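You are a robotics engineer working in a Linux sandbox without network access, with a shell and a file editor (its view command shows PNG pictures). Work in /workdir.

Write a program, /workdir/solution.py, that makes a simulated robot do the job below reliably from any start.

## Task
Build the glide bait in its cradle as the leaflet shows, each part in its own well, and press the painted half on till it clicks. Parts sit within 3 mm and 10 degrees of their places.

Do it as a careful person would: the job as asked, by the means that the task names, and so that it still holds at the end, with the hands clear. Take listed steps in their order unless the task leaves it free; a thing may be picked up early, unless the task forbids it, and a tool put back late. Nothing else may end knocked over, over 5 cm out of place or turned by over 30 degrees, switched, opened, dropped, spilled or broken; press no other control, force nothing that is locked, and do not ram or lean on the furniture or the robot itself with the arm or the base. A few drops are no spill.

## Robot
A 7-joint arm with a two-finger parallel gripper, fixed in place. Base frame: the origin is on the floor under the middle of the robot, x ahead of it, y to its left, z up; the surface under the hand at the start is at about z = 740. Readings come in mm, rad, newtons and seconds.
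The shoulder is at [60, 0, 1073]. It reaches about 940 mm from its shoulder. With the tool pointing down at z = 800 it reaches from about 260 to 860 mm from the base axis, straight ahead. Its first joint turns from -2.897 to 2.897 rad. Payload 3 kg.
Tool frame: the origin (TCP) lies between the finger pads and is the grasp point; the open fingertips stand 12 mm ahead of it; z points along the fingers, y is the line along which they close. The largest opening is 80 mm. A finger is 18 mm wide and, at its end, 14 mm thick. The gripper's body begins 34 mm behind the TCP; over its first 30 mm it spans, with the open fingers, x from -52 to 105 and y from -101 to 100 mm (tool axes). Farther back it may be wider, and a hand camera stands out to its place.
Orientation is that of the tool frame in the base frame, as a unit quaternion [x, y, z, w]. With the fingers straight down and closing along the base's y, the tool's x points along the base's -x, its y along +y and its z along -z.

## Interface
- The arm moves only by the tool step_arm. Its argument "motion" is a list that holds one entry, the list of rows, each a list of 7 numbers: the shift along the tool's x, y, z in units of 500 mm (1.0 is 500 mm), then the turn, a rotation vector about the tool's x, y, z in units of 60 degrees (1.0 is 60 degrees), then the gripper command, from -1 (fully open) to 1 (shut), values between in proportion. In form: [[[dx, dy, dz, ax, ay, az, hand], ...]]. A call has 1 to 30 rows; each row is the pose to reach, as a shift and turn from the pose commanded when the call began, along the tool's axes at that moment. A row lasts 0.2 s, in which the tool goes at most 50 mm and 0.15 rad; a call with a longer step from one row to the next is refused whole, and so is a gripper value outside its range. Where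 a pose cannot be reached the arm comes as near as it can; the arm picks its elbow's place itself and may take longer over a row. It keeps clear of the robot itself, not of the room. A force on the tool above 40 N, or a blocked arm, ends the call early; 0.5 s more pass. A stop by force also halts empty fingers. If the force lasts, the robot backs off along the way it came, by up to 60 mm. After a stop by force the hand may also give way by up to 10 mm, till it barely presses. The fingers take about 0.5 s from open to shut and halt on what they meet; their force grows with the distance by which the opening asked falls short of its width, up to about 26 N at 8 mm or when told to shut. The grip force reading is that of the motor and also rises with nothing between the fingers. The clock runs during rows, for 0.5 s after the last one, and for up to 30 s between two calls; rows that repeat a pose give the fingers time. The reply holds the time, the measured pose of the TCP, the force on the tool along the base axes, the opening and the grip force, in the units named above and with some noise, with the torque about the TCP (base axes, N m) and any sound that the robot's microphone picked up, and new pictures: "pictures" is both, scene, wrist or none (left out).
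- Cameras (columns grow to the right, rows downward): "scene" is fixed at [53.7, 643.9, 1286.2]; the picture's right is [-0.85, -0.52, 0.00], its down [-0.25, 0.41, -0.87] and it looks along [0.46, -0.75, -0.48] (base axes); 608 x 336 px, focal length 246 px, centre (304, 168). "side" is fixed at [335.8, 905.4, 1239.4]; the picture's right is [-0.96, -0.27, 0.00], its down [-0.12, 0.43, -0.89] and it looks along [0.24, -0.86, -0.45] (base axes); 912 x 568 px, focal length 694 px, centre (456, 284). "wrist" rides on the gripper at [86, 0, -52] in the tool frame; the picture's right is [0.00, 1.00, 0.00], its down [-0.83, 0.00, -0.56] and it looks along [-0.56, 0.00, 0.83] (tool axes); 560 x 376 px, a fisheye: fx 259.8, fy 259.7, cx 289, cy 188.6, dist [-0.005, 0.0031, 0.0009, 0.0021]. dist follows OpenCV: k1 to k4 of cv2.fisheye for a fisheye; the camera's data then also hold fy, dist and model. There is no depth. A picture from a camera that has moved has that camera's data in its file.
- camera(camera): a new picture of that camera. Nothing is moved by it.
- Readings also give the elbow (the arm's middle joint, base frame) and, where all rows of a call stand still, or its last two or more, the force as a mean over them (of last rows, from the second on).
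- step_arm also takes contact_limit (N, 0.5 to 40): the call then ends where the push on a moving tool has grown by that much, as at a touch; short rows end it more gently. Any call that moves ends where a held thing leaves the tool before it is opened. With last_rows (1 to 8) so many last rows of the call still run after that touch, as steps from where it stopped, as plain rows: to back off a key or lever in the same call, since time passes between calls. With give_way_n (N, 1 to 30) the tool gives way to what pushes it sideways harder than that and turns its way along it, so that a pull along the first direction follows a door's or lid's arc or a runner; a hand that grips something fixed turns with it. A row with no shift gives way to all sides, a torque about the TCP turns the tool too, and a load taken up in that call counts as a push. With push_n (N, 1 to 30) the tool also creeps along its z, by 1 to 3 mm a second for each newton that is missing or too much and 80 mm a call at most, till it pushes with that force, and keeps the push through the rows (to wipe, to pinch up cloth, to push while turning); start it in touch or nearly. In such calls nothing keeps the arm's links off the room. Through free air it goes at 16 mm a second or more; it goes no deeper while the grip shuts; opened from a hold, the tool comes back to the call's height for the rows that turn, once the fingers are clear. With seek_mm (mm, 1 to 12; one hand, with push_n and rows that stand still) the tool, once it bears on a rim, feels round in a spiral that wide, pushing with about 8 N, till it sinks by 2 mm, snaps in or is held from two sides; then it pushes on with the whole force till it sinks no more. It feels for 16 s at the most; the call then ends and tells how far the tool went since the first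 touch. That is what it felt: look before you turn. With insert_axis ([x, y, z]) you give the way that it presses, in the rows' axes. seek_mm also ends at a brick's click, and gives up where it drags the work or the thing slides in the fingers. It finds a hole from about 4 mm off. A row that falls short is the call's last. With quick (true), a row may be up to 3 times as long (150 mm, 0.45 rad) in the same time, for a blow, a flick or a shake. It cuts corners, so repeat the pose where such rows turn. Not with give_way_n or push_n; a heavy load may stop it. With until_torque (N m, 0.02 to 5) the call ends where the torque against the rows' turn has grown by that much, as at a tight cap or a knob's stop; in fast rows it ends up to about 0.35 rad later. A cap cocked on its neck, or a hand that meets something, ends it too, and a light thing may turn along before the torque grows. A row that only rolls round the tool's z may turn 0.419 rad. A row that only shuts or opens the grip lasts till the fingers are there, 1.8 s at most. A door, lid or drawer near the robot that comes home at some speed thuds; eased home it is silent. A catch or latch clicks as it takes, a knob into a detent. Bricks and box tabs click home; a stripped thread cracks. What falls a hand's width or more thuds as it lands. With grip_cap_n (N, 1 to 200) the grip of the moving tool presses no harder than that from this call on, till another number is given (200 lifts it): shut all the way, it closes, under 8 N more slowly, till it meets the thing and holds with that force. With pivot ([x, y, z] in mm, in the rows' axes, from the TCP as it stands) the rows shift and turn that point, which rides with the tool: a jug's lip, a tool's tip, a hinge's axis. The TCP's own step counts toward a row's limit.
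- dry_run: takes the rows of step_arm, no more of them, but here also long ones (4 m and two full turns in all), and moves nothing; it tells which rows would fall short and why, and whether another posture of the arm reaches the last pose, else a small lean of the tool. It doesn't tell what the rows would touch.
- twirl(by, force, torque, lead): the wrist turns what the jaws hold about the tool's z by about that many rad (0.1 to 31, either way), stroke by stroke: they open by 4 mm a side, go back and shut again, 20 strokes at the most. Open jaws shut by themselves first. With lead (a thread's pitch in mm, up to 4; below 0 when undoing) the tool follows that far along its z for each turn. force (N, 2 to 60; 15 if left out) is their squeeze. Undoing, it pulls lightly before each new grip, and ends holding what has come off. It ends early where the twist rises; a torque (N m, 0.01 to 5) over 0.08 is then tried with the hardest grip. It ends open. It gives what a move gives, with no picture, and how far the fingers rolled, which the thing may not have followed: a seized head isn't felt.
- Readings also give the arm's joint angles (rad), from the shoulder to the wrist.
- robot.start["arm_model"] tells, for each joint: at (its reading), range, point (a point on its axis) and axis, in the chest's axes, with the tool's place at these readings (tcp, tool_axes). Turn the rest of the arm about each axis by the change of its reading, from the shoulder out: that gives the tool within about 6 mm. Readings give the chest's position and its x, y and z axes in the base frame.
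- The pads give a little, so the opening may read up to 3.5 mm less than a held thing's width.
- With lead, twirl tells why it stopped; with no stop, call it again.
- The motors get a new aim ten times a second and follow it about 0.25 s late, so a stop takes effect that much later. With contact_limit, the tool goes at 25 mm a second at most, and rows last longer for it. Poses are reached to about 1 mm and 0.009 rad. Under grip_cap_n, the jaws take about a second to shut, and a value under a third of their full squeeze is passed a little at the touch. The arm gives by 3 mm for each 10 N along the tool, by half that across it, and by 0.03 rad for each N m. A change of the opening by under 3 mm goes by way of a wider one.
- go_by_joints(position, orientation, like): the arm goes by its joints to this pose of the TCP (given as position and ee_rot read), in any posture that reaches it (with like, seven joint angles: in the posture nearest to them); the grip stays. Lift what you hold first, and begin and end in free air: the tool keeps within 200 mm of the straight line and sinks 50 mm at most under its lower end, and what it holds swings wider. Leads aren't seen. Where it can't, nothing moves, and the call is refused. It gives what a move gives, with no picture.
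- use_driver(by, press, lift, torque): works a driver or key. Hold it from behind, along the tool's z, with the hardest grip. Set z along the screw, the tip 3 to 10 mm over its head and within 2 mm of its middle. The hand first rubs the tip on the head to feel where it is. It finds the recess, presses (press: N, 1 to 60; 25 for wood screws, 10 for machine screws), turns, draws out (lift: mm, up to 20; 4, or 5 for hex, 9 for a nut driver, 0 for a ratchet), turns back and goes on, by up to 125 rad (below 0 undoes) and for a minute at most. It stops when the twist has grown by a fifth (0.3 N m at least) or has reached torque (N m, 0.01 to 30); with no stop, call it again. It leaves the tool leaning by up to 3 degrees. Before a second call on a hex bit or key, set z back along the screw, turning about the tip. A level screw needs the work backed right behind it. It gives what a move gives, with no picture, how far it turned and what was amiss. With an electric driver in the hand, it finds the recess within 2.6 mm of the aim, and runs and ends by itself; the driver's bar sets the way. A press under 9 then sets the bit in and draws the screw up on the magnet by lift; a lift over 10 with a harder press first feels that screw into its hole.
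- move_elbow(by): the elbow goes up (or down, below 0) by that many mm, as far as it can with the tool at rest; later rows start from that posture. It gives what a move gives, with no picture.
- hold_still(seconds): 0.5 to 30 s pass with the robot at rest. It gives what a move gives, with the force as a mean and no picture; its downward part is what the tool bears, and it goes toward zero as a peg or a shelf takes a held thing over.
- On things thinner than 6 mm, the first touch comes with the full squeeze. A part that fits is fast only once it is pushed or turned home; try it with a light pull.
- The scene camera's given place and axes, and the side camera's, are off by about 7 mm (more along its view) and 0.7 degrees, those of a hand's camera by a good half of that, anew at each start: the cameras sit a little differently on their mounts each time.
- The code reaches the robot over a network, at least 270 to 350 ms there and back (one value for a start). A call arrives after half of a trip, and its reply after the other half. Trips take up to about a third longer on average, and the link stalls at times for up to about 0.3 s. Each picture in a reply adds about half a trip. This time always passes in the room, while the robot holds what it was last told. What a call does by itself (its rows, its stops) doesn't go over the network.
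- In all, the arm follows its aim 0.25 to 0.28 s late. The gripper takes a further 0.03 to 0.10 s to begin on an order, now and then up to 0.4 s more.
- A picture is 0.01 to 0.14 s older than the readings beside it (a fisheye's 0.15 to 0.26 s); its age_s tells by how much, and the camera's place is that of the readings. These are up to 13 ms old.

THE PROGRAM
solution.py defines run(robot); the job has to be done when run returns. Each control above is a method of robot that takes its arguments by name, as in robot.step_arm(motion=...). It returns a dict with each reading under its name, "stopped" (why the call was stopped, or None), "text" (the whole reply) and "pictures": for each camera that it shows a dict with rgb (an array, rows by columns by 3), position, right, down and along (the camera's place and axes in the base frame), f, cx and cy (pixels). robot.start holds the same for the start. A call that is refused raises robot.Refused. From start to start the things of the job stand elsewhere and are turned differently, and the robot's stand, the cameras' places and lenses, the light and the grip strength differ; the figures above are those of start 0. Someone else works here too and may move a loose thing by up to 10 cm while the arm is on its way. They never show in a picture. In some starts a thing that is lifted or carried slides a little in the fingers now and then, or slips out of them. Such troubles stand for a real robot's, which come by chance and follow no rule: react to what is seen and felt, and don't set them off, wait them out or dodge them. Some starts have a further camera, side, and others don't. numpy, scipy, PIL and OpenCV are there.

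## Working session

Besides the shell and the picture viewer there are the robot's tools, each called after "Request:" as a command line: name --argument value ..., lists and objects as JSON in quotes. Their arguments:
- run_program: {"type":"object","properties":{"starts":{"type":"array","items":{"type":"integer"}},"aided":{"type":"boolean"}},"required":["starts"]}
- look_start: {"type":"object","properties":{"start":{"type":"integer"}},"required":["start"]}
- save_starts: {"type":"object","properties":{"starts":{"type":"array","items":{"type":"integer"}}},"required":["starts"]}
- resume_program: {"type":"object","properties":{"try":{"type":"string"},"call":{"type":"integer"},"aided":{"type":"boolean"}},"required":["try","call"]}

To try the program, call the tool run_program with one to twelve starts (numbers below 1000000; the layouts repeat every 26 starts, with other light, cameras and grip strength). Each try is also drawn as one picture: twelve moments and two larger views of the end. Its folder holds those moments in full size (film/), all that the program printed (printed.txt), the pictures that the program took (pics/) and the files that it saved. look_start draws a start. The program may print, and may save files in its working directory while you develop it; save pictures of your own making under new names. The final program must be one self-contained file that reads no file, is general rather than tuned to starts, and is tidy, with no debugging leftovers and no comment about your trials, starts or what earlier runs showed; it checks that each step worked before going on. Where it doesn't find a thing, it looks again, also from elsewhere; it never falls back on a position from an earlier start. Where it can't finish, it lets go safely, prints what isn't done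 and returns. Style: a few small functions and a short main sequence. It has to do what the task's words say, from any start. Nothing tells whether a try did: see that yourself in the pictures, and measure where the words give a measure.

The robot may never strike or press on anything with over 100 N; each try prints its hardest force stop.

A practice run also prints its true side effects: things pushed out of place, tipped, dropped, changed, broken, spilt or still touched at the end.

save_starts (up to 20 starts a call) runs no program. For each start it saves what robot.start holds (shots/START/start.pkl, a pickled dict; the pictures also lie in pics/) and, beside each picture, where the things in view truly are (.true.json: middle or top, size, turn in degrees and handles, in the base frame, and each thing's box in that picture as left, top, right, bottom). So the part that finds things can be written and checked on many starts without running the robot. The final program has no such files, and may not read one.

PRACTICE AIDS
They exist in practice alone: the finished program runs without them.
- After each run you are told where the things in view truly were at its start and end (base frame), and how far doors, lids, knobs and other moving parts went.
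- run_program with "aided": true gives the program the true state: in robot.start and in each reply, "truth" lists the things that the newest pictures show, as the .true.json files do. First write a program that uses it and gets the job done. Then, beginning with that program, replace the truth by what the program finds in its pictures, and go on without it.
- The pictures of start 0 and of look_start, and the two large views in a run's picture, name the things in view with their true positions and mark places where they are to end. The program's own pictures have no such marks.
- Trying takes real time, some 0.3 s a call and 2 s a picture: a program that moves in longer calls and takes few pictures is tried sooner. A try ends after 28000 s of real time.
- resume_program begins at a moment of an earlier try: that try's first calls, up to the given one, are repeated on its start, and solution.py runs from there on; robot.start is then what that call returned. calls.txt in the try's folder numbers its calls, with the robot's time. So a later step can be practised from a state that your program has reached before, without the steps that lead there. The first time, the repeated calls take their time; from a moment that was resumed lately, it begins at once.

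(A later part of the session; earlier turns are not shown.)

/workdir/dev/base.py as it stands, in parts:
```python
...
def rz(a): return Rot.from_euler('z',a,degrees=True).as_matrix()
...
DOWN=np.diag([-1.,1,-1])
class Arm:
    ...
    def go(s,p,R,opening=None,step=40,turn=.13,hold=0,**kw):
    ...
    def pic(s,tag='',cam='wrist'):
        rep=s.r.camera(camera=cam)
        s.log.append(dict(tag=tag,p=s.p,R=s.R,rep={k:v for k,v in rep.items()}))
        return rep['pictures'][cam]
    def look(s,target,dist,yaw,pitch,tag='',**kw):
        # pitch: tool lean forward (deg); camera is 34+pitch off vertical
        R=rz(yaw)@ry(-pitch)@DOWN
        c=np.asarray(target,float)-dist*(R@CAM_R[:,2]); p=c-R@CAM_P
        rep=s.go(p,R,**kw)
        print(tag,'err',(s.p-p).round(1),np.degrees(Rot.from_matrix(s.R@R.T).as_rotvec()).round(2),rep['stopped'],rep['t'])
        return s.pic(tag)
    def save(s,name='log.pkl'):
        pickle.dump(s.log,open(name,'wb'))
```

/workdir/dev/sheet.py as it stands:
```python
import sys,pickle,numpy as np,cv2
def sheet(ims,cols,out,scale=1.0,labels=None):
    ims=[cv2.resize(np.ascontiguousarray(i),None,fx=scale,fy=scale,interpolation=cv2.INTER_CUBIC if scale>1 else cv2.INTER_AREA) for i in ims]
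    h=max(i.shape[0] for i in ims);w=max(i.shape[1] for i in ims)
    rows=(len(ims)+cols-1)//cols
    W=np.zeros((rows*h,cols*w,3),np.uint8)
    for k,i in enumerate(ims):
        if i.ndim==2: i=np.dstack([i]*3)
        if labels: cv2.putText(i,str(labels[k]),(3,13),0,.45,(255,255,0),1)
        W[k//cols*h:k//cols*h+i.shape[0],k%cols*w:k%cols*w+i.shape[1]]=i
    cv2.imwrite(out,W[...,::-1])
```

View /tmp/a.png

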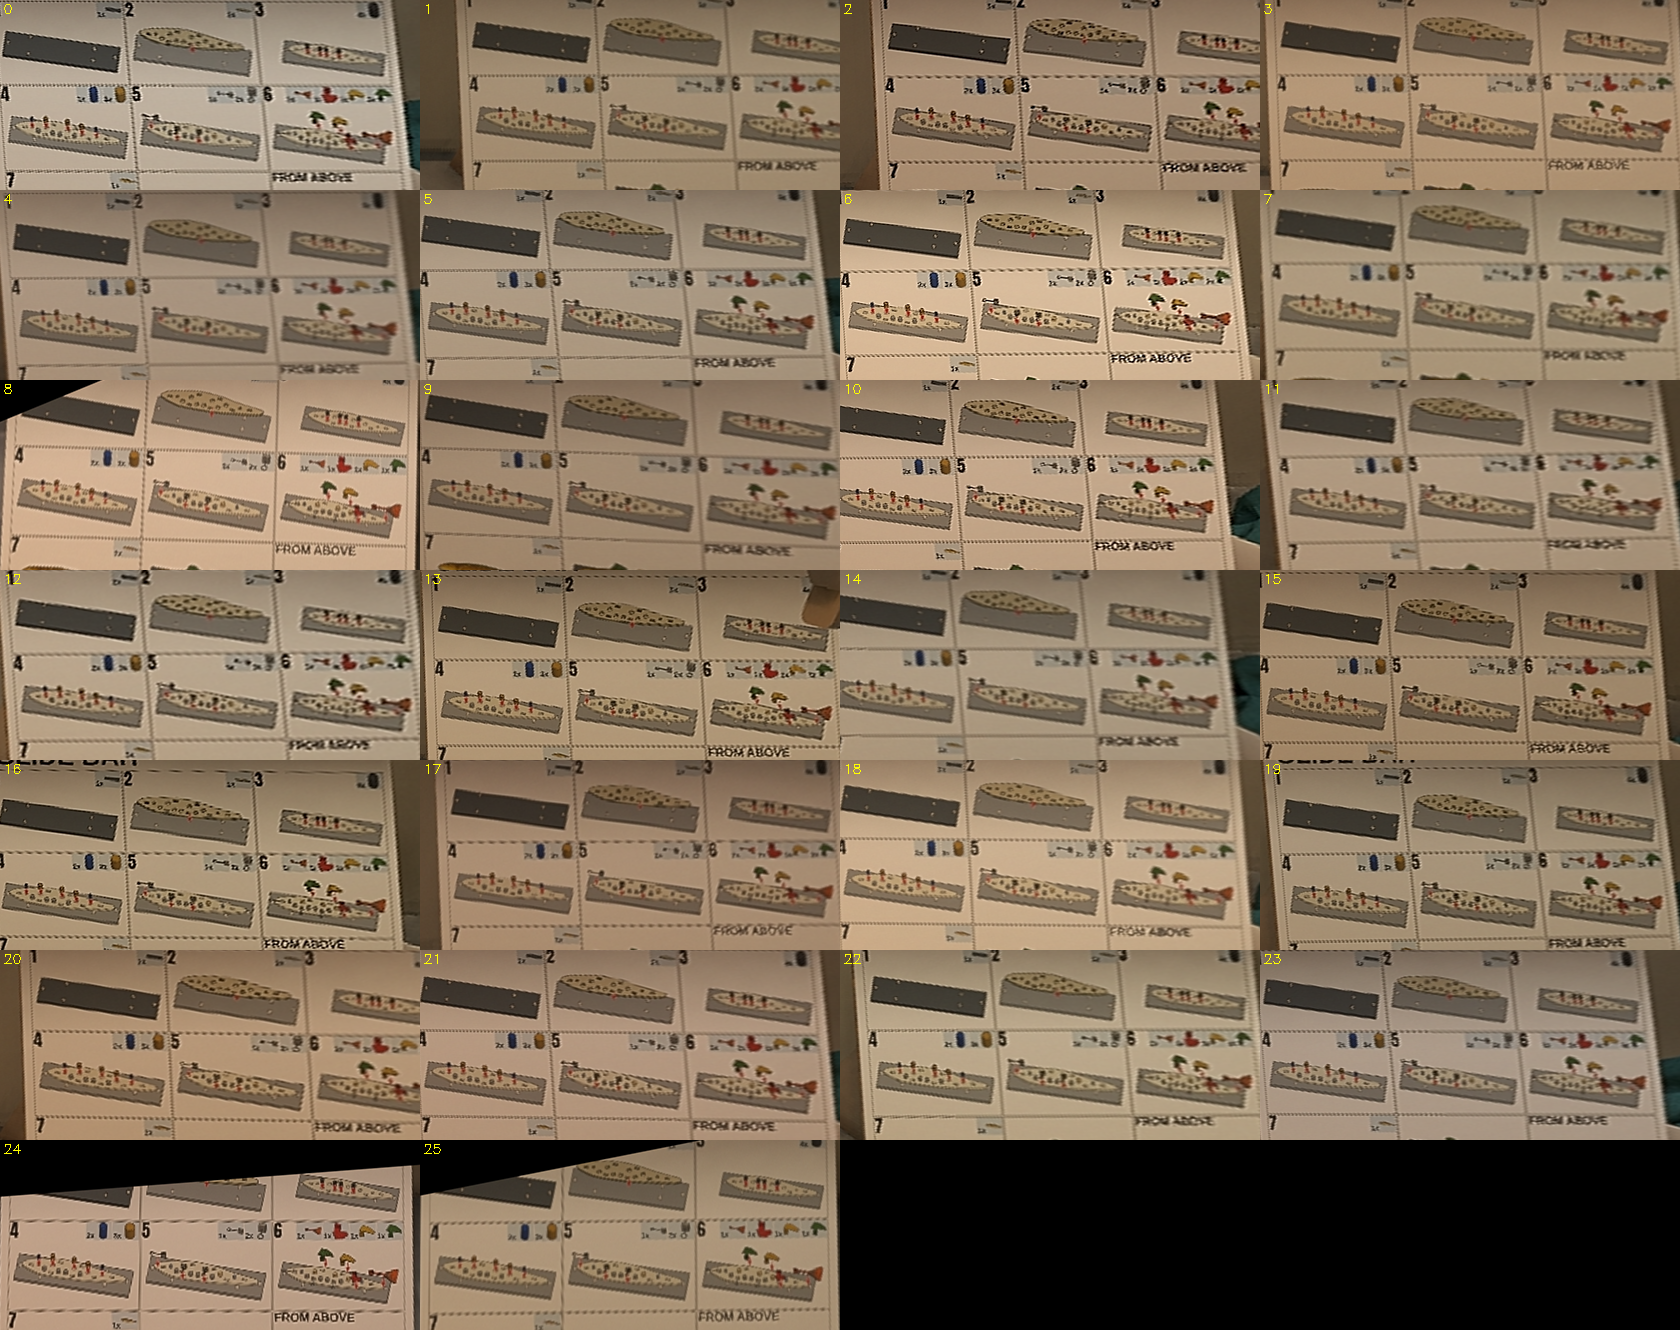

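```bash
cd /workdir; cat > dev/truth.py <<'E'
import json,glob
def truth(s):
    T={}
    for f in glob.glob(f'/workdir/shots/{s}/pics/*.true.json'):
        for t in json.load(open(f))['things']:
            T[(t['name'],tuple(t['centre']))]=t
    return list(T.values())
if __name__=='__main__':
    import sys
    for s in sys.argv[1:]:
        print(s,'; '.join(f"{t['name'][:9]} {[int(x) for x in t['centre']]} y{t['yaw']:.0f} t{t['tilt']}" for t in truth(s)))
E
python3 dev/truth.py 3 5 13 25 22; python3 -c "
import sys;sys.path.insert(0,'dev')
from truth import *
for s in range(26): print(s,[(t['name'][:9],t['tilt'],t['centre'][2]) for t in truth(s) if t['tilt']>24])"
```

```text
3 lower bai [661, 99, 765] y-90 t0; grey lead [608, -188, 758] y126 t0; grey lead [734, -97, 758] y109 t0; grey lead [562, -307, 749] y116 t0; grey lead [637, -151, 758] y-178 t0; brass rat [803, 133, 749] y156 t0; brass rat [669, -191, 758] y-160 t0; brass rat [601, -261, 758] y-93 t0; blue dowe [558, -82, 758] y-40 t0; blue dowe [778, -117, 758] y-49 t0; short hoo [569, -230, 754] y-170 t23; short hoo [574, -370, 749] y-60 t0; long line [780, -289, 750] y104 t26; green bac [676, 483, 748] y-85 t19; yellow ba [567, 440, 754] y161 t18; red belly [557, 306, 754] y174 t17
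5 lower bai [661, 99, 765] y-90 t0; grey lead [501, -255, 749] y121 t0; grey lead [546, -278, 749] y113 t0; grey lead [538, -198, 758] y-176 t0; grey lead [722, -309, 749] y-59 t0; brass rat [759, -282, 749] y-40 t0; brass rat [769, -232, 758] y47 t0; brass rat [571, -168, 758] y-164 t0; blue dowe [491, -188, 749] y-111 t0; blue dowe [523, -133, 758] y7 t0; short hoo [776, -364, 749] y34 t0; short hoo [641, -326, 749] y33 t0; long line [565, -229, 758] y176 t0; green bac [705, 294, 754] y119 t15; yellow ba [518, 327, 753] y98 t22; red belly [737, 476, 750] y119 t41
13 lower bai [661, -1, 765] y-90 t0; grey lead [617, -449, 749] y-18 t0; grey lead [600, -232, 758] y11 t0; grey lead [774, -177, 758] y-44 t0; grey lead [727, -419, 749] y-2 t0; brass rat [723, -456, 749] y99 t0; brass rat [515, -363, 758] y-85 t0; brass rat [638, -393, 749] y-177 t0; blue dowe [693, -176, 758] y125 t0; blue dowe [683, -436, 749] y63 t0; short hoo [536, -209, 754] y-51 t23; short hoo [498, -215, 749] y8 t0; long line [493, -328, 751] y-2 t27; green bac [697, 175, 754] y-173 t15; yellow ba [545, 215, 754] y8 t18; red belly [683, 234, 754] y180 t17
25 lower bai [661, 149, 765] y-90 t0; grey lead [772, -127, 758] y19 t0; grey lead [565, -253, 749] y53 t0; grey lead [551, -235, 746] y-175 t90; grey lead [607, -95, 758] y61 t0; brass rat [784, -51, 758] y159 t0; brass rat [542, -52, 758] y-118 t0; brass rat [800, -82, 749] y-49 t0; blue dowe [684, -140, 758] y70 t0; blue dowe [498, -50, 749] y164 t0; short hoo [724, -36, 754] y64 t23; short hoo [500, -171, 749] y151 t0; long line [677, -102, 758] y169 t0; green bac [735, 561, 745] y-88 t15; yellow ba [555, 377, 754] y59 t18; red belly [654, 411, 754] y95 t17
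22 lower bai [661, 49, 765] y-90 t0; grey lead [775, -156, 758] y76 t0; grey lead [683, -163, 758] y-70 t0; grey lead [731, -184, 758] y-43 t0; grey lead [787, -299, 758] y-90 t0; brass rat [604, -379, 749] y55 t0; brass rat [574, -170, 758] y-144 t0; brass rat [778, -331, 749] y85 t0; blue dowe [719, -374, 749] y-82 t0; blue dowe [574, -294, 758] y58 t0; short hoo [494, -237, 752] y90 t90; short hoo [526, -403, 749] y11 t0; long line [734, -319, 758] y92 t0; green bac [531, 328, 754] y89 t15; yellow ba [632, 294, 754] y151 t18; red belly [510, 268, 750] y-131 t42
0 [('grey lead', 90, 746.0), ('short hoo', 48, 750.0), ('yellow ba', 33, 747.0)]
1 []
2 [('long line', 90, 744.0)]
3 [('long line', 26, 750.0)]
4 [('green bac', 25, 750.0)]
5 [('red belly', 41, 750.0)]
6 [('short hoo', 48, 750.0), ('long line', 90, 744.0)]
7 [('yellow ba', 37, 749.0)]
8 [('brass rat', 90, 746.0)]
9 []
10 [('short hoo', 90, 746.0)]
11 [('grey lead', 90, 746.0)]
12 [('brass rat', 90, 746.0), ('short hoo', 48, 750.0)]
13 [('long line', 27, 751.0)]
14 [('brass rat', 90, 746.0), ('short hoo', 25, 754.0)]
15 []
16 []
17 [('brass rat', 90, 746.0)]
18 []
19 [('grey lead', 90, 746.0), ('grey lead', 90, 746.0), ('short hoo', 90, 752.0)]
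20 []
21 []
22 [('short hoo', 90, 752.0), ('red belly', 42, 750.0)]
23 [('grey lead', 90, 746.0)]
24 [('grey lead', 90, 746.0), ('green bac', 31, 750.0)]
25 [('grey lead', 90, 746.0)]
```

```bash
cd /workdir; cat dev/base.py - > solution.py <<'E'
def near(a,t,yaw,off,h,tag):
    R=rz(yaw)@DOWN
    p=np.array([t[0],t[1],t[2]+h])+rz(yaw)@np.array([86.5-off,0,0])
    rep=a.go(p,R)
    if np.linalg.norm(a.p-p)>3 or rep['stopped']: print(tag,'err',(a.p-p).round(1),rep['stopped'])
    a.pic(tag)
def run(robot):
    a=Arm(robot)
    L=np.array([661,99,773.])
    for yaw,pitch,dy,d in [(0,-34,0,170),(0,-34,-90,140),(0,-34,90,140),(60,-30,0,170),(-60,-30,0,170),(0,0,0,170),(0,-15,0,150)]:
        a.look(L+[0,dy,0],d,yaw,pitch,'lower')
    for yaw,dy,off in [(0,-80,20),(0,0,20),(0,80,20),(85,-60,30),(85,60,30),(-85,60,30),(-85,-60,30)]:
        near(a,L+[0,dy,0],yaw,off,45,'lower')
    C=np.array([555,99,759.])
    for yaw,dy,off in [(0,-100,20),(0,0,20),(0,100,20),(0,100,100),(0,0,100),(0,-100,100),(85,-100,50),(-85,100,50)]:
        near(a,C+[0,dy,0],yaw,off,60,'cradle')
    for yaw,dy,off in [(0,-70,60),(0,70,60)]:
        near(a,np.array([753,99,773.])+[0,dy,0],yaw,off+25,50,'upper')
    a.look([753,99,773],220,0,-25,'upper')
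    for n,t,h in [('red',(557,306,754),45),('yellow',(567,440,754),45),('green',(676,483,750),45),('tail',(530,385,754),45),('hanger23',(569,-230,754),38),('hanger0',(574,-370,749),40),('weight',(637,-151,758),36),('rattle',(601,-261,758),36),('dowel',(558,-82,758),38)]:
        for yaw,off in ([(-70,50),(-70,5),(20,5),(20,50),(110,50),(110,5)] if t[1]>0 else [(70,50),(70,5),(-20,5),(-20,50),(-110,50),(-110,5)]):
            if n=='hanger23' and yaw==70: a.go(a.p+[0,0,30],a.R)
            near(a,t,yaw,off,h,n)
    a.go([700,-270,850],DOWN)
    for yaw,off in [(-45,60),(-45,25),(0,60),(0,90),(45,60),(-90,50),(-90,5)]:
        near(a,(780,-289,750),yaw,off,85,'tie')
    a.save()
E
```

```text
(no output)
```

Request:
run_program --starts '[3]' --aided true

```text
start 3: the program ran to its end; ended at 280 s after 175 calls; force stops 0; side effects: none; picture: runs/005_start3/film.png
truly, at the start (base frame, mm): lower bait half middle [661.0, 99.0, 765.0], turned -90.0 degrees; grey lead weight middle [608.0, -188.0, 758.0], turned 126.0 degrees; grey lead weight middle [734.0, -97.0, 758.0], turned 109.0 degrees; grey lead weight middle [562.0, -307.0, 749.0], turned 116.0 degrees; grey lead weight middle [637.0, -151.0, 758.0], turned -178.0 degrees; brass rattle middle [803.0, 133.0, 749.0], turned 156.0 degrees; brass rattle middle [669.0, -191.0, 758.0], turned -160.0 degrees; brass rattle middle [601.0, -261.0, 758.0], turned -93.0 degrees; blue dowel middle [558.0, -82.0, 758.0], turned -40.0 degrees; blue dowel middle [778.0, -117.0, 758.0], turned -49.0 degrees; short hook hanger middle [569.0, -230.0, 754.0], turned -170.0 degrees; short hook hanger middle [574.0, -370.0, 749.0], turned -60.0 degrees; long line tie middle [780.0, -289.0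, 750.0], turned 104.0 degrees; green back fin middle [676.0, 483.0, 748.0], turned -85.0 degrees; yellow back fin middle [567.0, 440.0, 754.0], turned 161.0 degrees; red belly fin middle [557.0, 306.0, 754.0], turned 174.0 degrees
truly, at the end (base frame, mm): lower bait half middle [661.0, 99.0, 765.0], turned -90.0 degrees; grey lead weight middle [608.0, -188.0, 758.0], turned 126.0 degrees; grey lead weight middle [734.0, -97.0, 758.0], turned 109.0 degrees; grey lead weight middle [562.0, -307.0, 749.0], turned 116.0 degrees; grey lead weight middle [637.0, -151.0, 758.0], turned -178.0 degrees; brass rattle middle [803.0, 133.0, 749.0], turned 156.0 degrees; brass rattle middle [669.0, -191.0, 758.0], turned -160.0 degrees; brass rattle middle [601.0, -261.0, 758.0], turned -93.0 degrees; blue dowel middle [558.0, -82.0, 758.0], turned -40.0 degrees; blue dowel middle [778.0, -117.0, 758.0], turned -49.0 degrees; short hook hanger middle [569.0, -230.0, 754.0], turned -170.0 degrees; short hook hanger middle [574.0, -370.0, 749.0], turned -60.0 degrees; long line tie middle [780.0, -289.0, 750.0], turned 104.0 degrees; green back fin middle [676.0, 483.0, 748.0], turned -85.0 degrees; yellow back fin middle [567.0, 440.0, 754.0], turned 161.0 degrees; red belly fin middle [557.0, 306.0, 754.0], turned 174.0 degrees
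lower err [ 2.1 -1.4  0.2] [0.   0.08 0.  ] None 2.4
lower err [-1.2 -0.2 -0.5] [0.25 0.08 0.04] None 4.4
lower err [-1.1  1.2 -0.9] [-0.4  -0.17 -0.12] None 6.8
lower err [ 0.4  0.7 -0.4] [-0.07  0.12  0.28] None 10.1
lower err [-0.4 -1.3  1.4] [ 0.39 -0.06 -0.26] None 15.2
lower err [ 0.1  1.3 -1.6] [-0.34 -0.11  0.11] None 18.4
lower err [-0.7  0.7  0.3] [0.24 0.17 0.08] None 20.4
upper err [2.1 2.2 1. ] None
upper err [-3.3  5.3 -7.2] [ 0.04 -2.04 -0.36] None 76.5
green err [-28.9 -60.4  -1.4] None
green err [ 10.1 -38.8  -0.6] None
green err [  4.1 -16.3  -0.1] None
tail err [-13.1  43.2  -0.8] None
tail err [-61.8 -61.3  -0.8] None
tail err [-19.5 -45.9  -0.8] None
hanger0 err [ 2.7  6.7 -1.2] None
hanger0 err [-3.1 -7.2  0.4] None
hanger0 err [ 3.2  9.5 -2.1] None
weight err [  1.  -11.7   7.1] None
tie err [-19.3  21.5   0.4] None
```

```bash
cd /workdir; cat > dev/cam.py <<'E'
import numpy as np,cv2,pickle
from scipy.spatial.transform import Rotation as Rot
class View:
    def __init__(s,pic,p,R):
        s.rgb=pic['rgb'];s.f=np.array([pic['f'],pic['fy']]);s.c=np.array([pic['cx'],pic['cy']]);s.k=np.array(pic['dist'])
        s.o=np.array(pic['position'],float);s.R=Rot.from_matrix(np.array([pic['right'],pic['down'],pic['along']]).T).as_matrix()
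        s.o0,s.R0=s.o,s.R;s.tp,s.tR=p,R
    def correct(s,x):
        s.o=s.o0+s.R0@x[:3];s.R=s.R0@Rot.from_rotvec(np.radians(x[3:6])).as_matrix()
    def project(s,P):
        q=(np.asarray(P,float)-s.o)@s.R;r=np.hypot(q[...,0],q[...,1])+1e-9;t=np.arctan2(r,q[...,2]);t2=t*t
        d=t*(1+t2*(s.k[0]+t2*(s.k[1]+t2*(s.k[2]+t2*s.k[3]))))
        return q[...,:2]*(d/r)[...,None]*s.f+s.c
    def ray(s,uv):
        m=(np.asarray(uv,float)-s.c)/s.f;d=np.hypot(m[...,0],m[...,1])+1e-9;t=d
        for _ in range(5):
            t2=t*t;t=d/(1+t2*(s.k[0]+t2*(s.k[1]+t2*(s.k[2]+t2*s.k[3]))))
        return np.concatenate([m*(np.sin(t)/d)[...,None],np.cos(t)[...,None]],-1)@s.R.T
    def onz(s,uv,z):
        r=s.ray(uv);return s.o+r*((z-s.o[2])/r[...,2])[...,None]
    def sample(s,P,im=None,interp=cv2.INTER_CUBIC):
        uv=s.project(P).astype(np.float32);return cv2.remap(s.rgb if im is None else im,uv[...,0],uv[...,1],interp)
    def crop(s,P,half,n):
        a=np.asarray(P,float)-s.o;a/=np.linalg.norm(a);r=np.cross(s.R[:,1],a);r/=np.linalg.norm(r);d=np.cross(a,r)
        g=np.linspace(-half,half,n);return s.sample(P-r*g[None,:,None]-d*g[:,None,None])
def load(f):
    L=pickle.load(open(f,'rb'));V=[]
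    for l in L:
        v=View(l['rep']['pictures']['wrist'],l['p'],l['R']);v.tag=l['tag'];v.truth=l['rep'].get('truth');V.append(v)
    return V
def bright(im,k=None):
    k=k or 230/np.percentile(im,99);return np.clip(im*k,0,255).astype(np.uint8)
E
cat > /tmp/t.py <<'E'
import sys;sys.path.insert(0,'dev')
from sheet import *;from cam import *
V=load('runs/005_start3/log.pkl')
print([t for v in V for t in v.truth or [] if 'tail' in t['name']][:1])
ims=[]
for n,t,h in [('red',(557,306,754),30),('yellow',(567,440,754),32),('green',(676,483,748),32),('tail',(530,385,754),55),('hanger23',(569,-230,754),19),('hanger0',(574,-370,749),19),('tie',(780,-289,750),30)]:
    ims+=[bright(v.crop(np.array(t),h,250)) for v in V if v.tag==n][:6]
sheet(ims,6,'/tmp/a.png')
E
python3 /tmp/t.py
```

```text
[]
```

View /tmp/a.png

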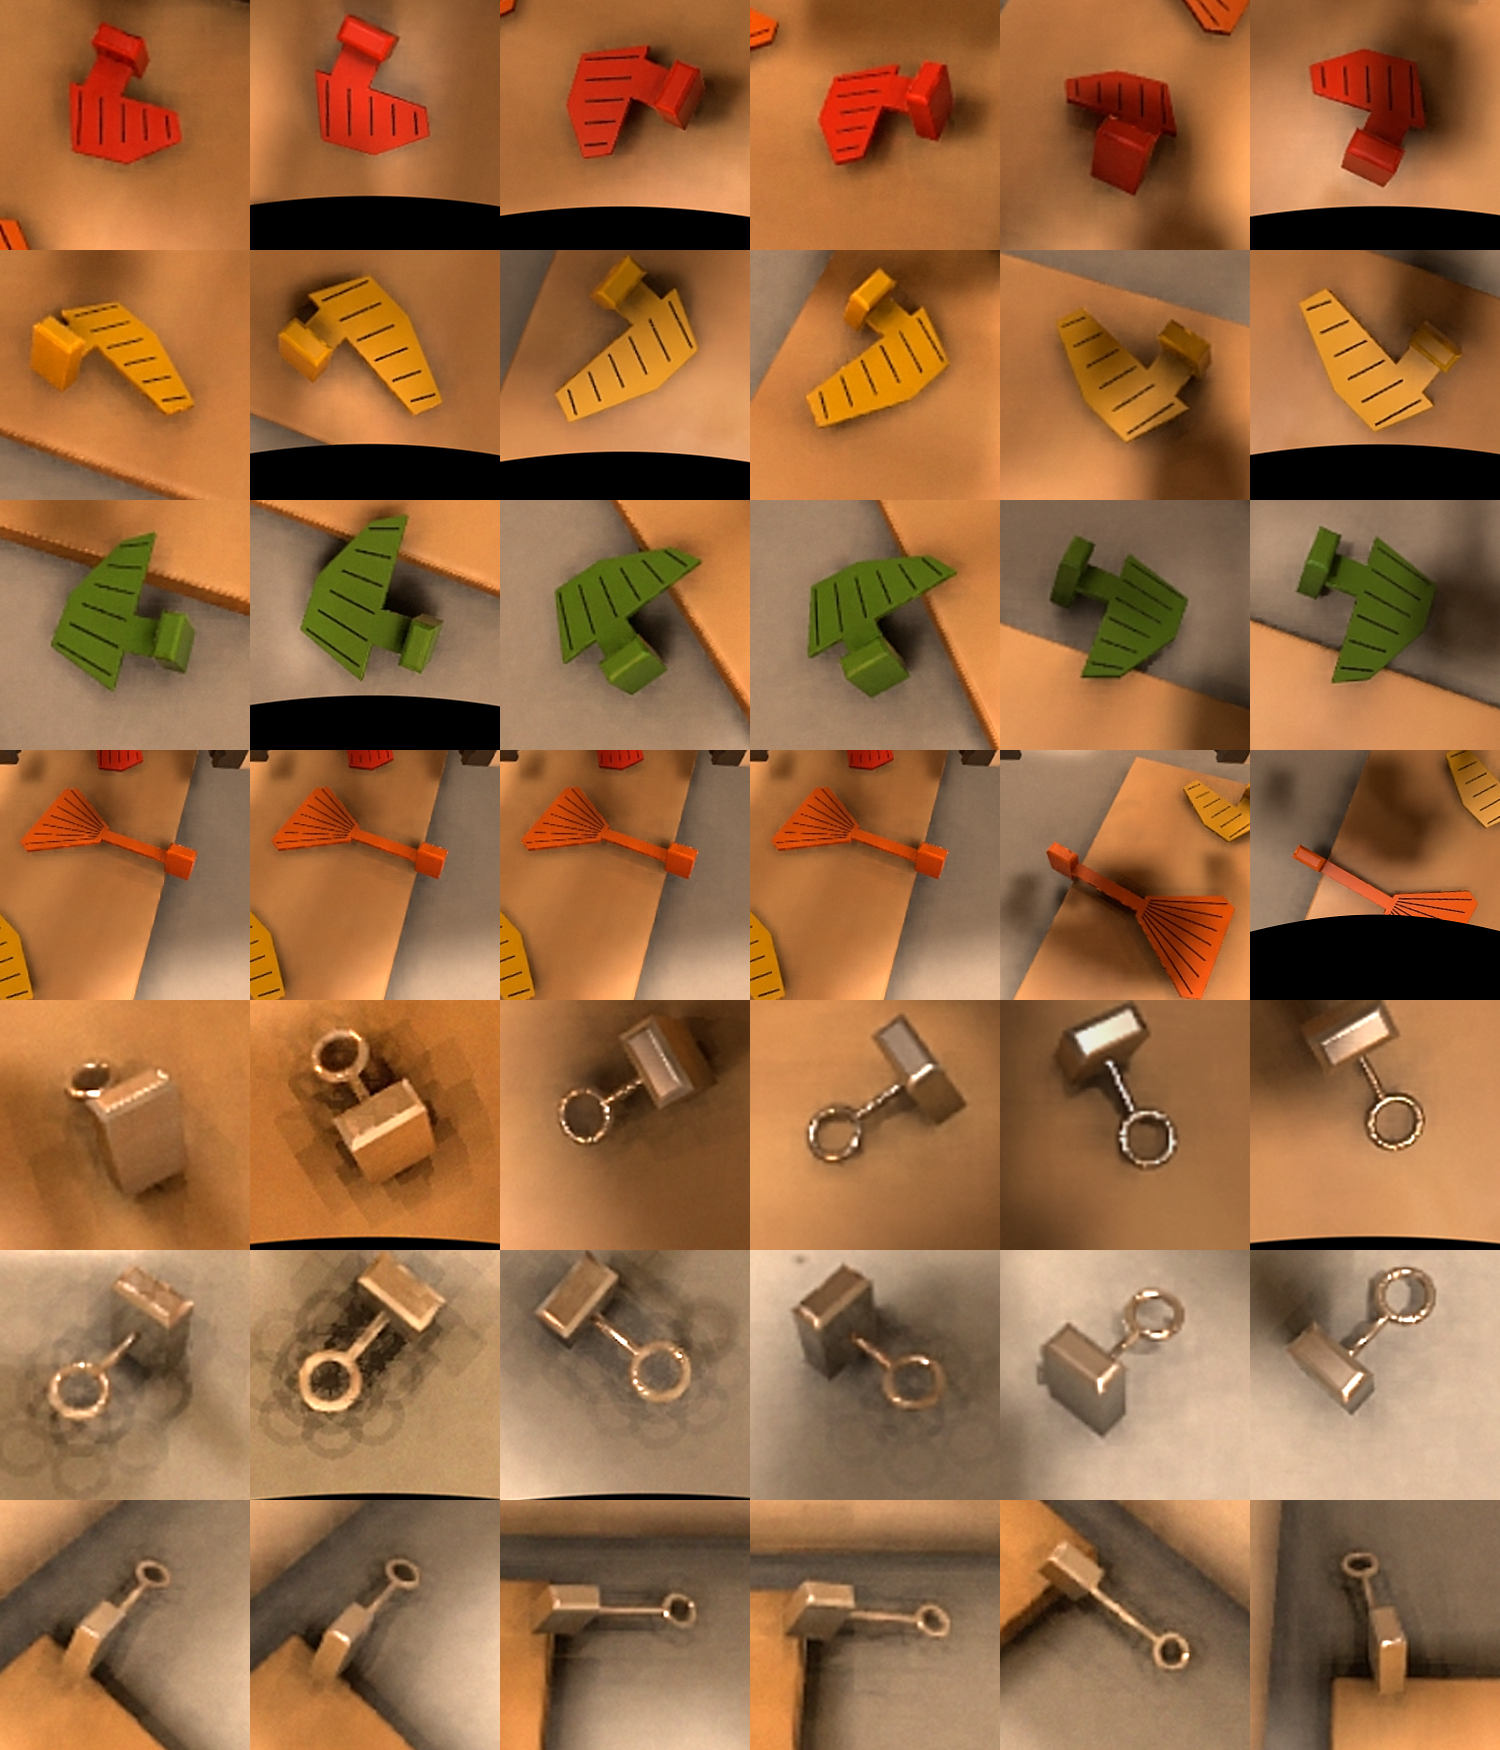

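```bash
cd /workdir; cat > /tmp/t.py <<'E'
import sys;sys.path.insert(0,'dev')
from sheet import *;from cam import *
V=load('runs/005_start3/log.pkl')
ims=[bright(V[i].rgb) for i in (8,10,17,20,22,24)]
sheet(ims,3,'/tmp/a.png',1.1)
ims=[]
for n,t,h in [('weight',(637,-151,758),16),('rattle',(601,-261,758),16),('dowel',(558,-82,758),16)]:
    ims+=[bright(v.crop(np.array(t),h,200)) for v in V if v.tag==n][:6]
sheet(ims,6,'/tmp/b.png')
E
python3 /tmp/t.py
```

```text
(no output)
```

View /tmp/a.png

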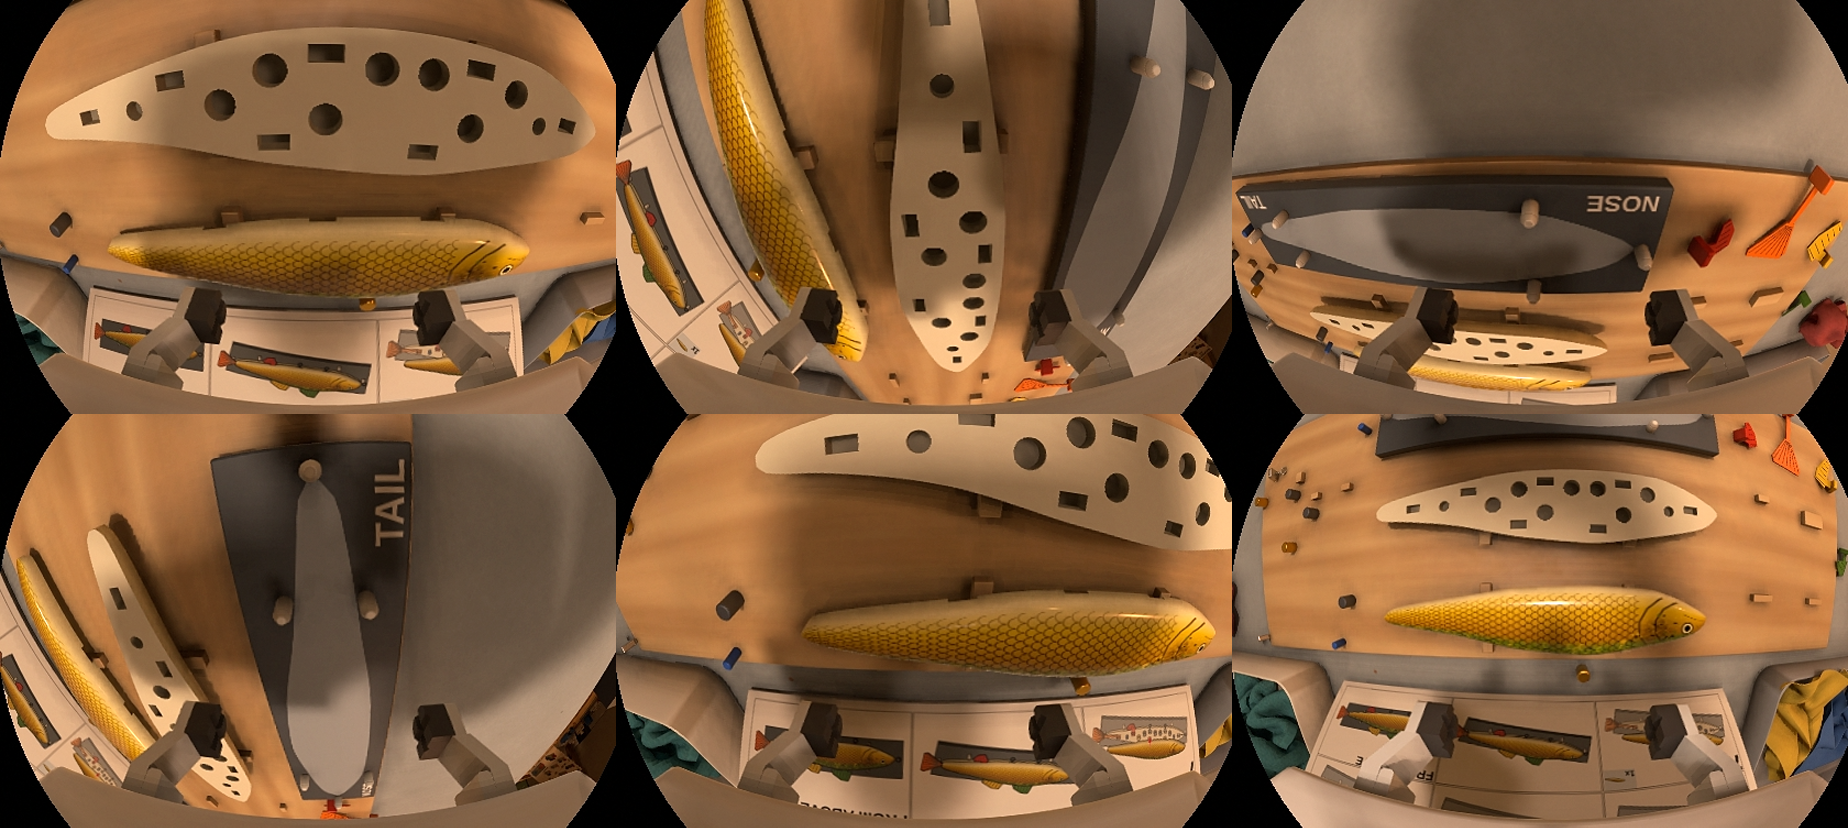

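View /tmp/b.png

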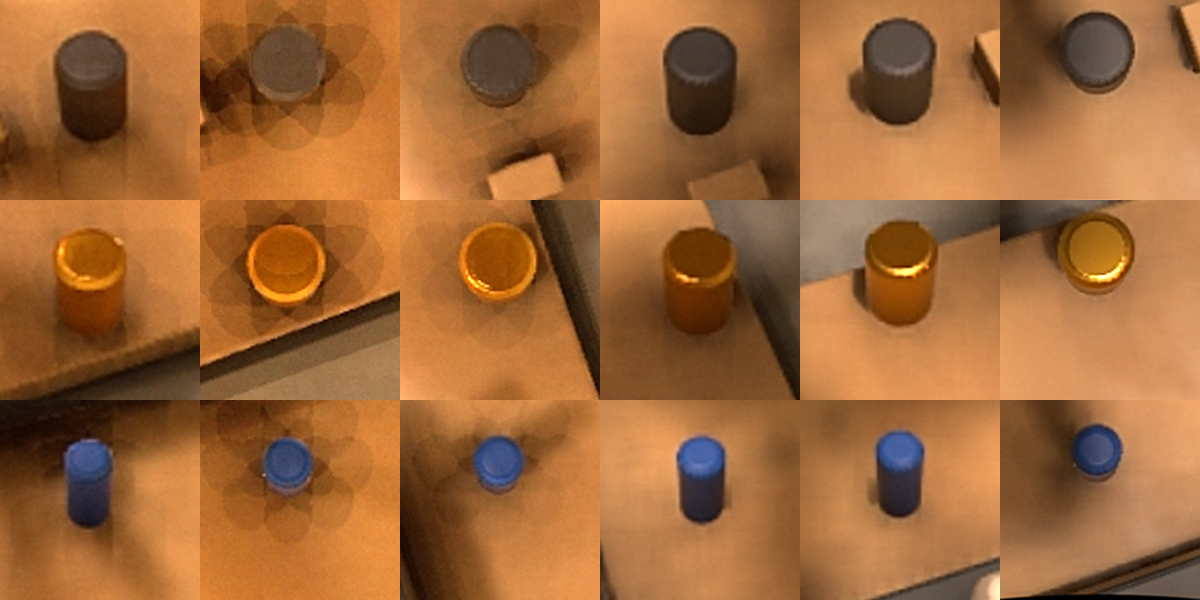

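```bash
cd /workdir; cat > dev/wells.py <<'E'
import sys;sys.path.insert(0,'dev')
from sheet import *;from cam import *
from scipy.optimize import least_squares
from scipy.ndimage import map_coordinates
V=[v for v in load('runs/005_start3/log.pkl') if v.tag=='lower']
O=np.array([661,99,773.]);RB=np.array([[0,1,0],[-1,0,0],[0,0,1.]])
W=lambda p:np.asarray(p)@RB.T+O
gx,gy=np.meshgrid(np.arange(-160,160,.25),np.arange(-40,40,.25))
im=V[0].sample(W(np.stack([gx,gy,0*gx],-1)));g=im[...,2].astype(np.float32)
cl=cv2.morphologyEx(g,cv2.MORPH_CLOSE,np.ones((70,70)))
n,lab,st,ce=cv2.connectedComponentsWithStats((g<.75*cl).astype(np.uint8))
wells=[]
for s,c in zip(st,ce):
    if 500<s[4]<2600 and s[2]<70 and s[3]<70 and abs(c[1]-160)<90: wells.append([c[0]/4-160,c[1]/4-40,s[2]/4,s[3]/4])
wells=np.array(sorted(wells));print(len(wells));rect=wells[:,2]>1.4*wells[:,3]
def outline(w,r):
    if r:
        t=np.linspace(-.35,.35,8);u=np.linspace(-.2,.2,3)
        p=np.concatenate([np.c_[t,0*t+.5],np.c_[t,0*t-.5],np.c_[0*u+.5,u],np.c_[0*u-.5,u]]);nn=np.repeat([[0,1],[0,-1],[1,0],[-1,0]],[8,8,3,3],0)
    else:
        a=np.arange(24)/24*2*np.pi;nn=np.c_[np.cos(a),np.sin(a)];p=nn/2
    return p*w[2:]+w[:2],nn
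def pts(wells,z):
    o=[outline(w,r) for w,r in zip(wells,rect)];p=np.concatenate([a for a,b in o]);n=np.concatenate([b for a,b in o])
    return W(np.c_[p,0*p[:,0]+z]),np.c_[n,0*n[:,0]]@RB.T
def search(v,P,N,rng):
    uv=v.project(P);T=np.cross(N,[0,0,1]);t=v.project(P+.1*T)-uv;nn=np.c_[t[:,1],-t[:,0]];nn/=np.linalg.norm(nn,axis=1)[:,None]
    nn*=np.sign(((v.project(P+.1*N)-uv)*nn).sum(1))[:,None]
    s=np.arange(-rng,rng+.01,.25);q=uv[:,None]+nn[:,None]*s[:,None]
    pr=map_coordinates(v.g,[q[...,1],q[...,0]],order=3,prefilter=False);d=np.gradient(pr,axis=1)
    k=np.clip(d.argmax(1),1,len(s)-2);i=np.arange(len(k));a,b,c=d[i,k-1],d[i,k],d[i,k+1]
    off=s[k]+.25*np.clip((a-c)/(2*(a-2*b+c)-1e-9),-1,1)
    ok=(b>1)&(uv[:,1]>5)&(uv[:,1]<255)&(np.abs(uv[:,0]-289)<240)
    return uv+nn*off[:,None],nn,ok
for v in V: v.g=cv2.GaussianBlur(v.rgb.mean(2),(0,0),.6);v.f0,v.c0=v.f.copy(),v.c.copy()
def run(intr,perview):
    global x
    def setx(x):
        for i,v in enumerate(V):
            v.correct(x[:6]+(x[74+6*i:80+6*i] if perview else 0))
            if intr: v.f=v.f0*(1+x[7]/100);v.c=v.c0+x[8:10]
        return pts(x[10:74].reshape(16,4),x[6])
    for rng in (6,4,2.5,2):
        P,N=setx(x);E=[search(v,P,N,rng) for v in V]
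        def res(x):
            P,N=setx(x);return np.concatenate([(((v.project(P)-e)*n).sum(1))[ok] for v,(e,n,ok) in zip(V,E)]+[x[74:]*1.,x[7:10]*.01])
        r=least_squares(res,x,loss='soft_l1',f_scale=.3,max_nfev=6);x=r.x
    print('cam',x[:6].round(2),'z',x[6].round(2),'intr',x[7:10].round(2),'mad',np.median(abs(r.fun)).round(3))
    print('true mount',((V[0].o-V[0].tp)@V[0].tR).round(2),'given',((V[0].o0-V[0].tp)@V[0].tR).round(2))
x=np.r_[np.zeros(10),wells.ravel()]
run(0,0);print(x[10:74].reshape(16,4).round(2));pickle.dump((x,rect),open('dev/wells3.pkl','wb'));run(1,0)
x=np.r_[x,np.zeros(6*len(V))];run(1,1);print(x[74:].reshape(-1,6).round(2))
print(np.array([np.r_[(v.o0-v.tp)@v.tR,np.degrees(Rot.from_matrix(v.tR.T@v.R0).as_rotvec())] for v in V]).std(0))
E
time python3 dev/wells.py
```

```text
16
cam [-0.56 -2.91 -7.93 -0.3  -0.13 -0.54] z 0.77 intr [0. 0. 0.] mad 0.167
true mount [ 94.44  -1.06 -56.03] given [ 87.58  -0.5  -51.1 ]
[[-1.1768e+02 -3.8800e+00  1.2560e+01  6.7100e+00]
 [-9.7720e+01 -8.4000e-01  8.3100e+00  8.4800e+00]
 [-7.9780e+01 -1.2860e+01  1.2610e+01  1.2510e+01]
 [-5.9790e+01 -1.9900e+01  1.2690e+01  6.6300e+00]
 [-5.9800e+01  5.1000e+00  1.2650e+01  1.2550e+01]
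 [-3.9830e+01 -1.4860e+01  1.2610e+01  1.2590e+01]
 [-3.9800e+01  1.7100e+01  1.2770e+01  6.7600e+00]
 [-1.9850e+01 -1.4860e+01  1.2620e+01  1.2570e+01]
 [ 8.0000e-02 -1.9900e+01  1.2650e+01  6.7600e+00]
 [ 1.3000e-01  5.1000e+00  1.2610e+01  1.2580e+01]
 [ 2.0090e+01 -1.3910e+01  1.2620e+01  1.2570e+01]
 [ 2.0140e+01  1.4070e+01  1.2770e+01  6.7000e+00]
 [ 4.0090e+01 -1.9400e+00  1.2600e+01  1.2580e+01]
 [ 5.9960e+01 -1.3900e+01  1.2760e+01  6.7800e+00]
 [ 8.0010e+01 -3.9700e+00  8.6200e+00  8.5100e+00]
 [ 1.0840e+02 -4.9700e+00  1.3760e+01  6.7000e+00]]
cam [-0.54 -2.9  -8.12 -0.32  0.04 -0.54] z 0.74 intr [0.13 0.75 0.16] mad 0.168
true mount [ 94.54  -1.05 -56.19] given [ 87.58  -0.5  -51.1 ]
cam [-0.57 -2.88 -8.02 -0.3   0.04 -0.55] z 0.69 intr [-0.12  0.6   0.21] mad 0.116
true mount [ 94.4   -0.77 -56.23] given [ 87.58  -0.5  -51.1 ]
[[ 0.3   0.13 -0.05  0.04 -0.04 -0.04]
 [-0.13 -0.13  0.29 -0.04 -0.03  0.01]
 [ 0.16 -0.09 -0.23  0.    0.07 -0.07]
 [-0.01  0.01  0.12 -0.01  0.03 -0.09]
 [-0.03  0.03  0.09  0.04 -0.06  0.  ]
 [-0.04  0.11  0.04  0.03  0.03 -0.02]
 [-0.25  0.13 -0.26  0.04  0.06  0.03]
 [-0.02 -0.12  0.17  0.08 -0.07  0.07]
 [ 0.01 -0.04 -0.08 -0.04  0.01  0.05]
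 [-0.15 -0.07  0.22 -0.    0.06  0.04]
 [ 0.01  0.13 -0.37  0.09 -0.04 -0.01]
 [ 0.1   0.02  0.08 -0.21  0.08 -0.01]
 [ 0.03 -0.05  0.12  0.01 -0.13  0.  ]
 [ 0.05 -0.04 -0.32 -0.06  0.02  0.02]]
[0.53239465 0.73391595 0.49884064 0.08059005 0.09014149 0.1092835 ]
real	0m19.207s
user	0m25.225s
sys	0m0.408s
```

```bash
cd /workdir; cat > dev/c3.py <<'E'
import sys;sys.path.insert(0,'/workdir/dev')
from sheet import *;from cam import *
from scipy.optimize import least_squares
from scipy.ndimage import map_coordinates
np.set_printoptions(suppress=True,linewidth=160,precision=2)
V=load('/workdir/runs/005_start3/log.pkl')
for v in V: v.correct(np.array([-0.56,-2.91,-7.93,-0.3,-0.13,-0.54]))
O=np.array([661.05,98.9,773.77]);RB=np.array([[0,1,0],[-1,0,0],[0,0,1.]])
W=lambda p:np.asarray(p,float)@RB.T+O
def tri(vs,uvs):
    A=np.zeros((3,3));B=np.zeros(3)
    for v,uv in zip(vs,uvs):
        r=v.ray(np.array(uv,float));M=np.eye(3)-np.outer(r,r);A+=M;B+=M@v.o
    return np.linalg.solve(A,B)
def rectify(v,x0,x1,y0,y1,z,k=4):
    gx,gy=np.meshgrid(np.arange(x0,x1,1/k),np.arange(y1,y0,-1/k))
    return v.sample(W(np.stack([gx,gy,0*gx+z],-1)))
E
cat > /tmp/t.py <<'E'
import sys;sys.path.insert(0,'dev')
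from c3 import *
# plane heights by multi-view consistency of the NOSE / TAIL print, board and table
def sweep(ids,x0,x1,y0,y1,zs):
    sc=[]
    for z in zs:
        I=[rectify(V[i],x0,x1,y0,y1,z).mean(2) for i in ids];I=[np.log(i+5).astype(np.float32) for i in I];I=[i-cv2.GaussianBlur(i,(0,0),8) for i in I];I=[i/i.std() for i in I]
        sc.append(np.mean(I,0).std())
    return zs[np.argmax(sc)]+O[2],max(sc)
print('nose print',sweep([16,17,21],-150,-110,-150,-130,np.arange(-22,-8,.1)))
print('tail print',sweep([14,19,20],115,150,-150,-130,np.arange(-22,-8,.1)))
ims=[bright(rectify(V[0],-170,170,-40,40,0,5)),bright(rectify(V[15],-170,170,-155,-55,-14,5)),bright(rectify(V[24],-170,170,52,132,0,5))]
for im,y1 in zip(ims,(40,-55,132)):
    for x in range(-160,170,20): cv2.line(im,((x+170)*5,0),((x+170)*5,8),(0,255,0));cv2.putText(im,str(x),((x+170)*5-12,20),0,.4,(0,255,0))
    for y in range(-200,200,10): cv2.line(im,(0,(y1-y)*5),(10,(y1-y)*5),(0,255,0));cv2.putText(im,str(y),(12,(y1-y)*5+4),0,.4,(0,255,0))
cv2.imwrite('/tmp/a.png',np.vstack(ims)[...,::-1])
E
python3 /tmp/t.py
```

```text
nose print (np.float64(763.9700000000001), np.float32(0.89539504))
tail print (np.float64(763.8700000000001), np.float32(0.9729954))
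```

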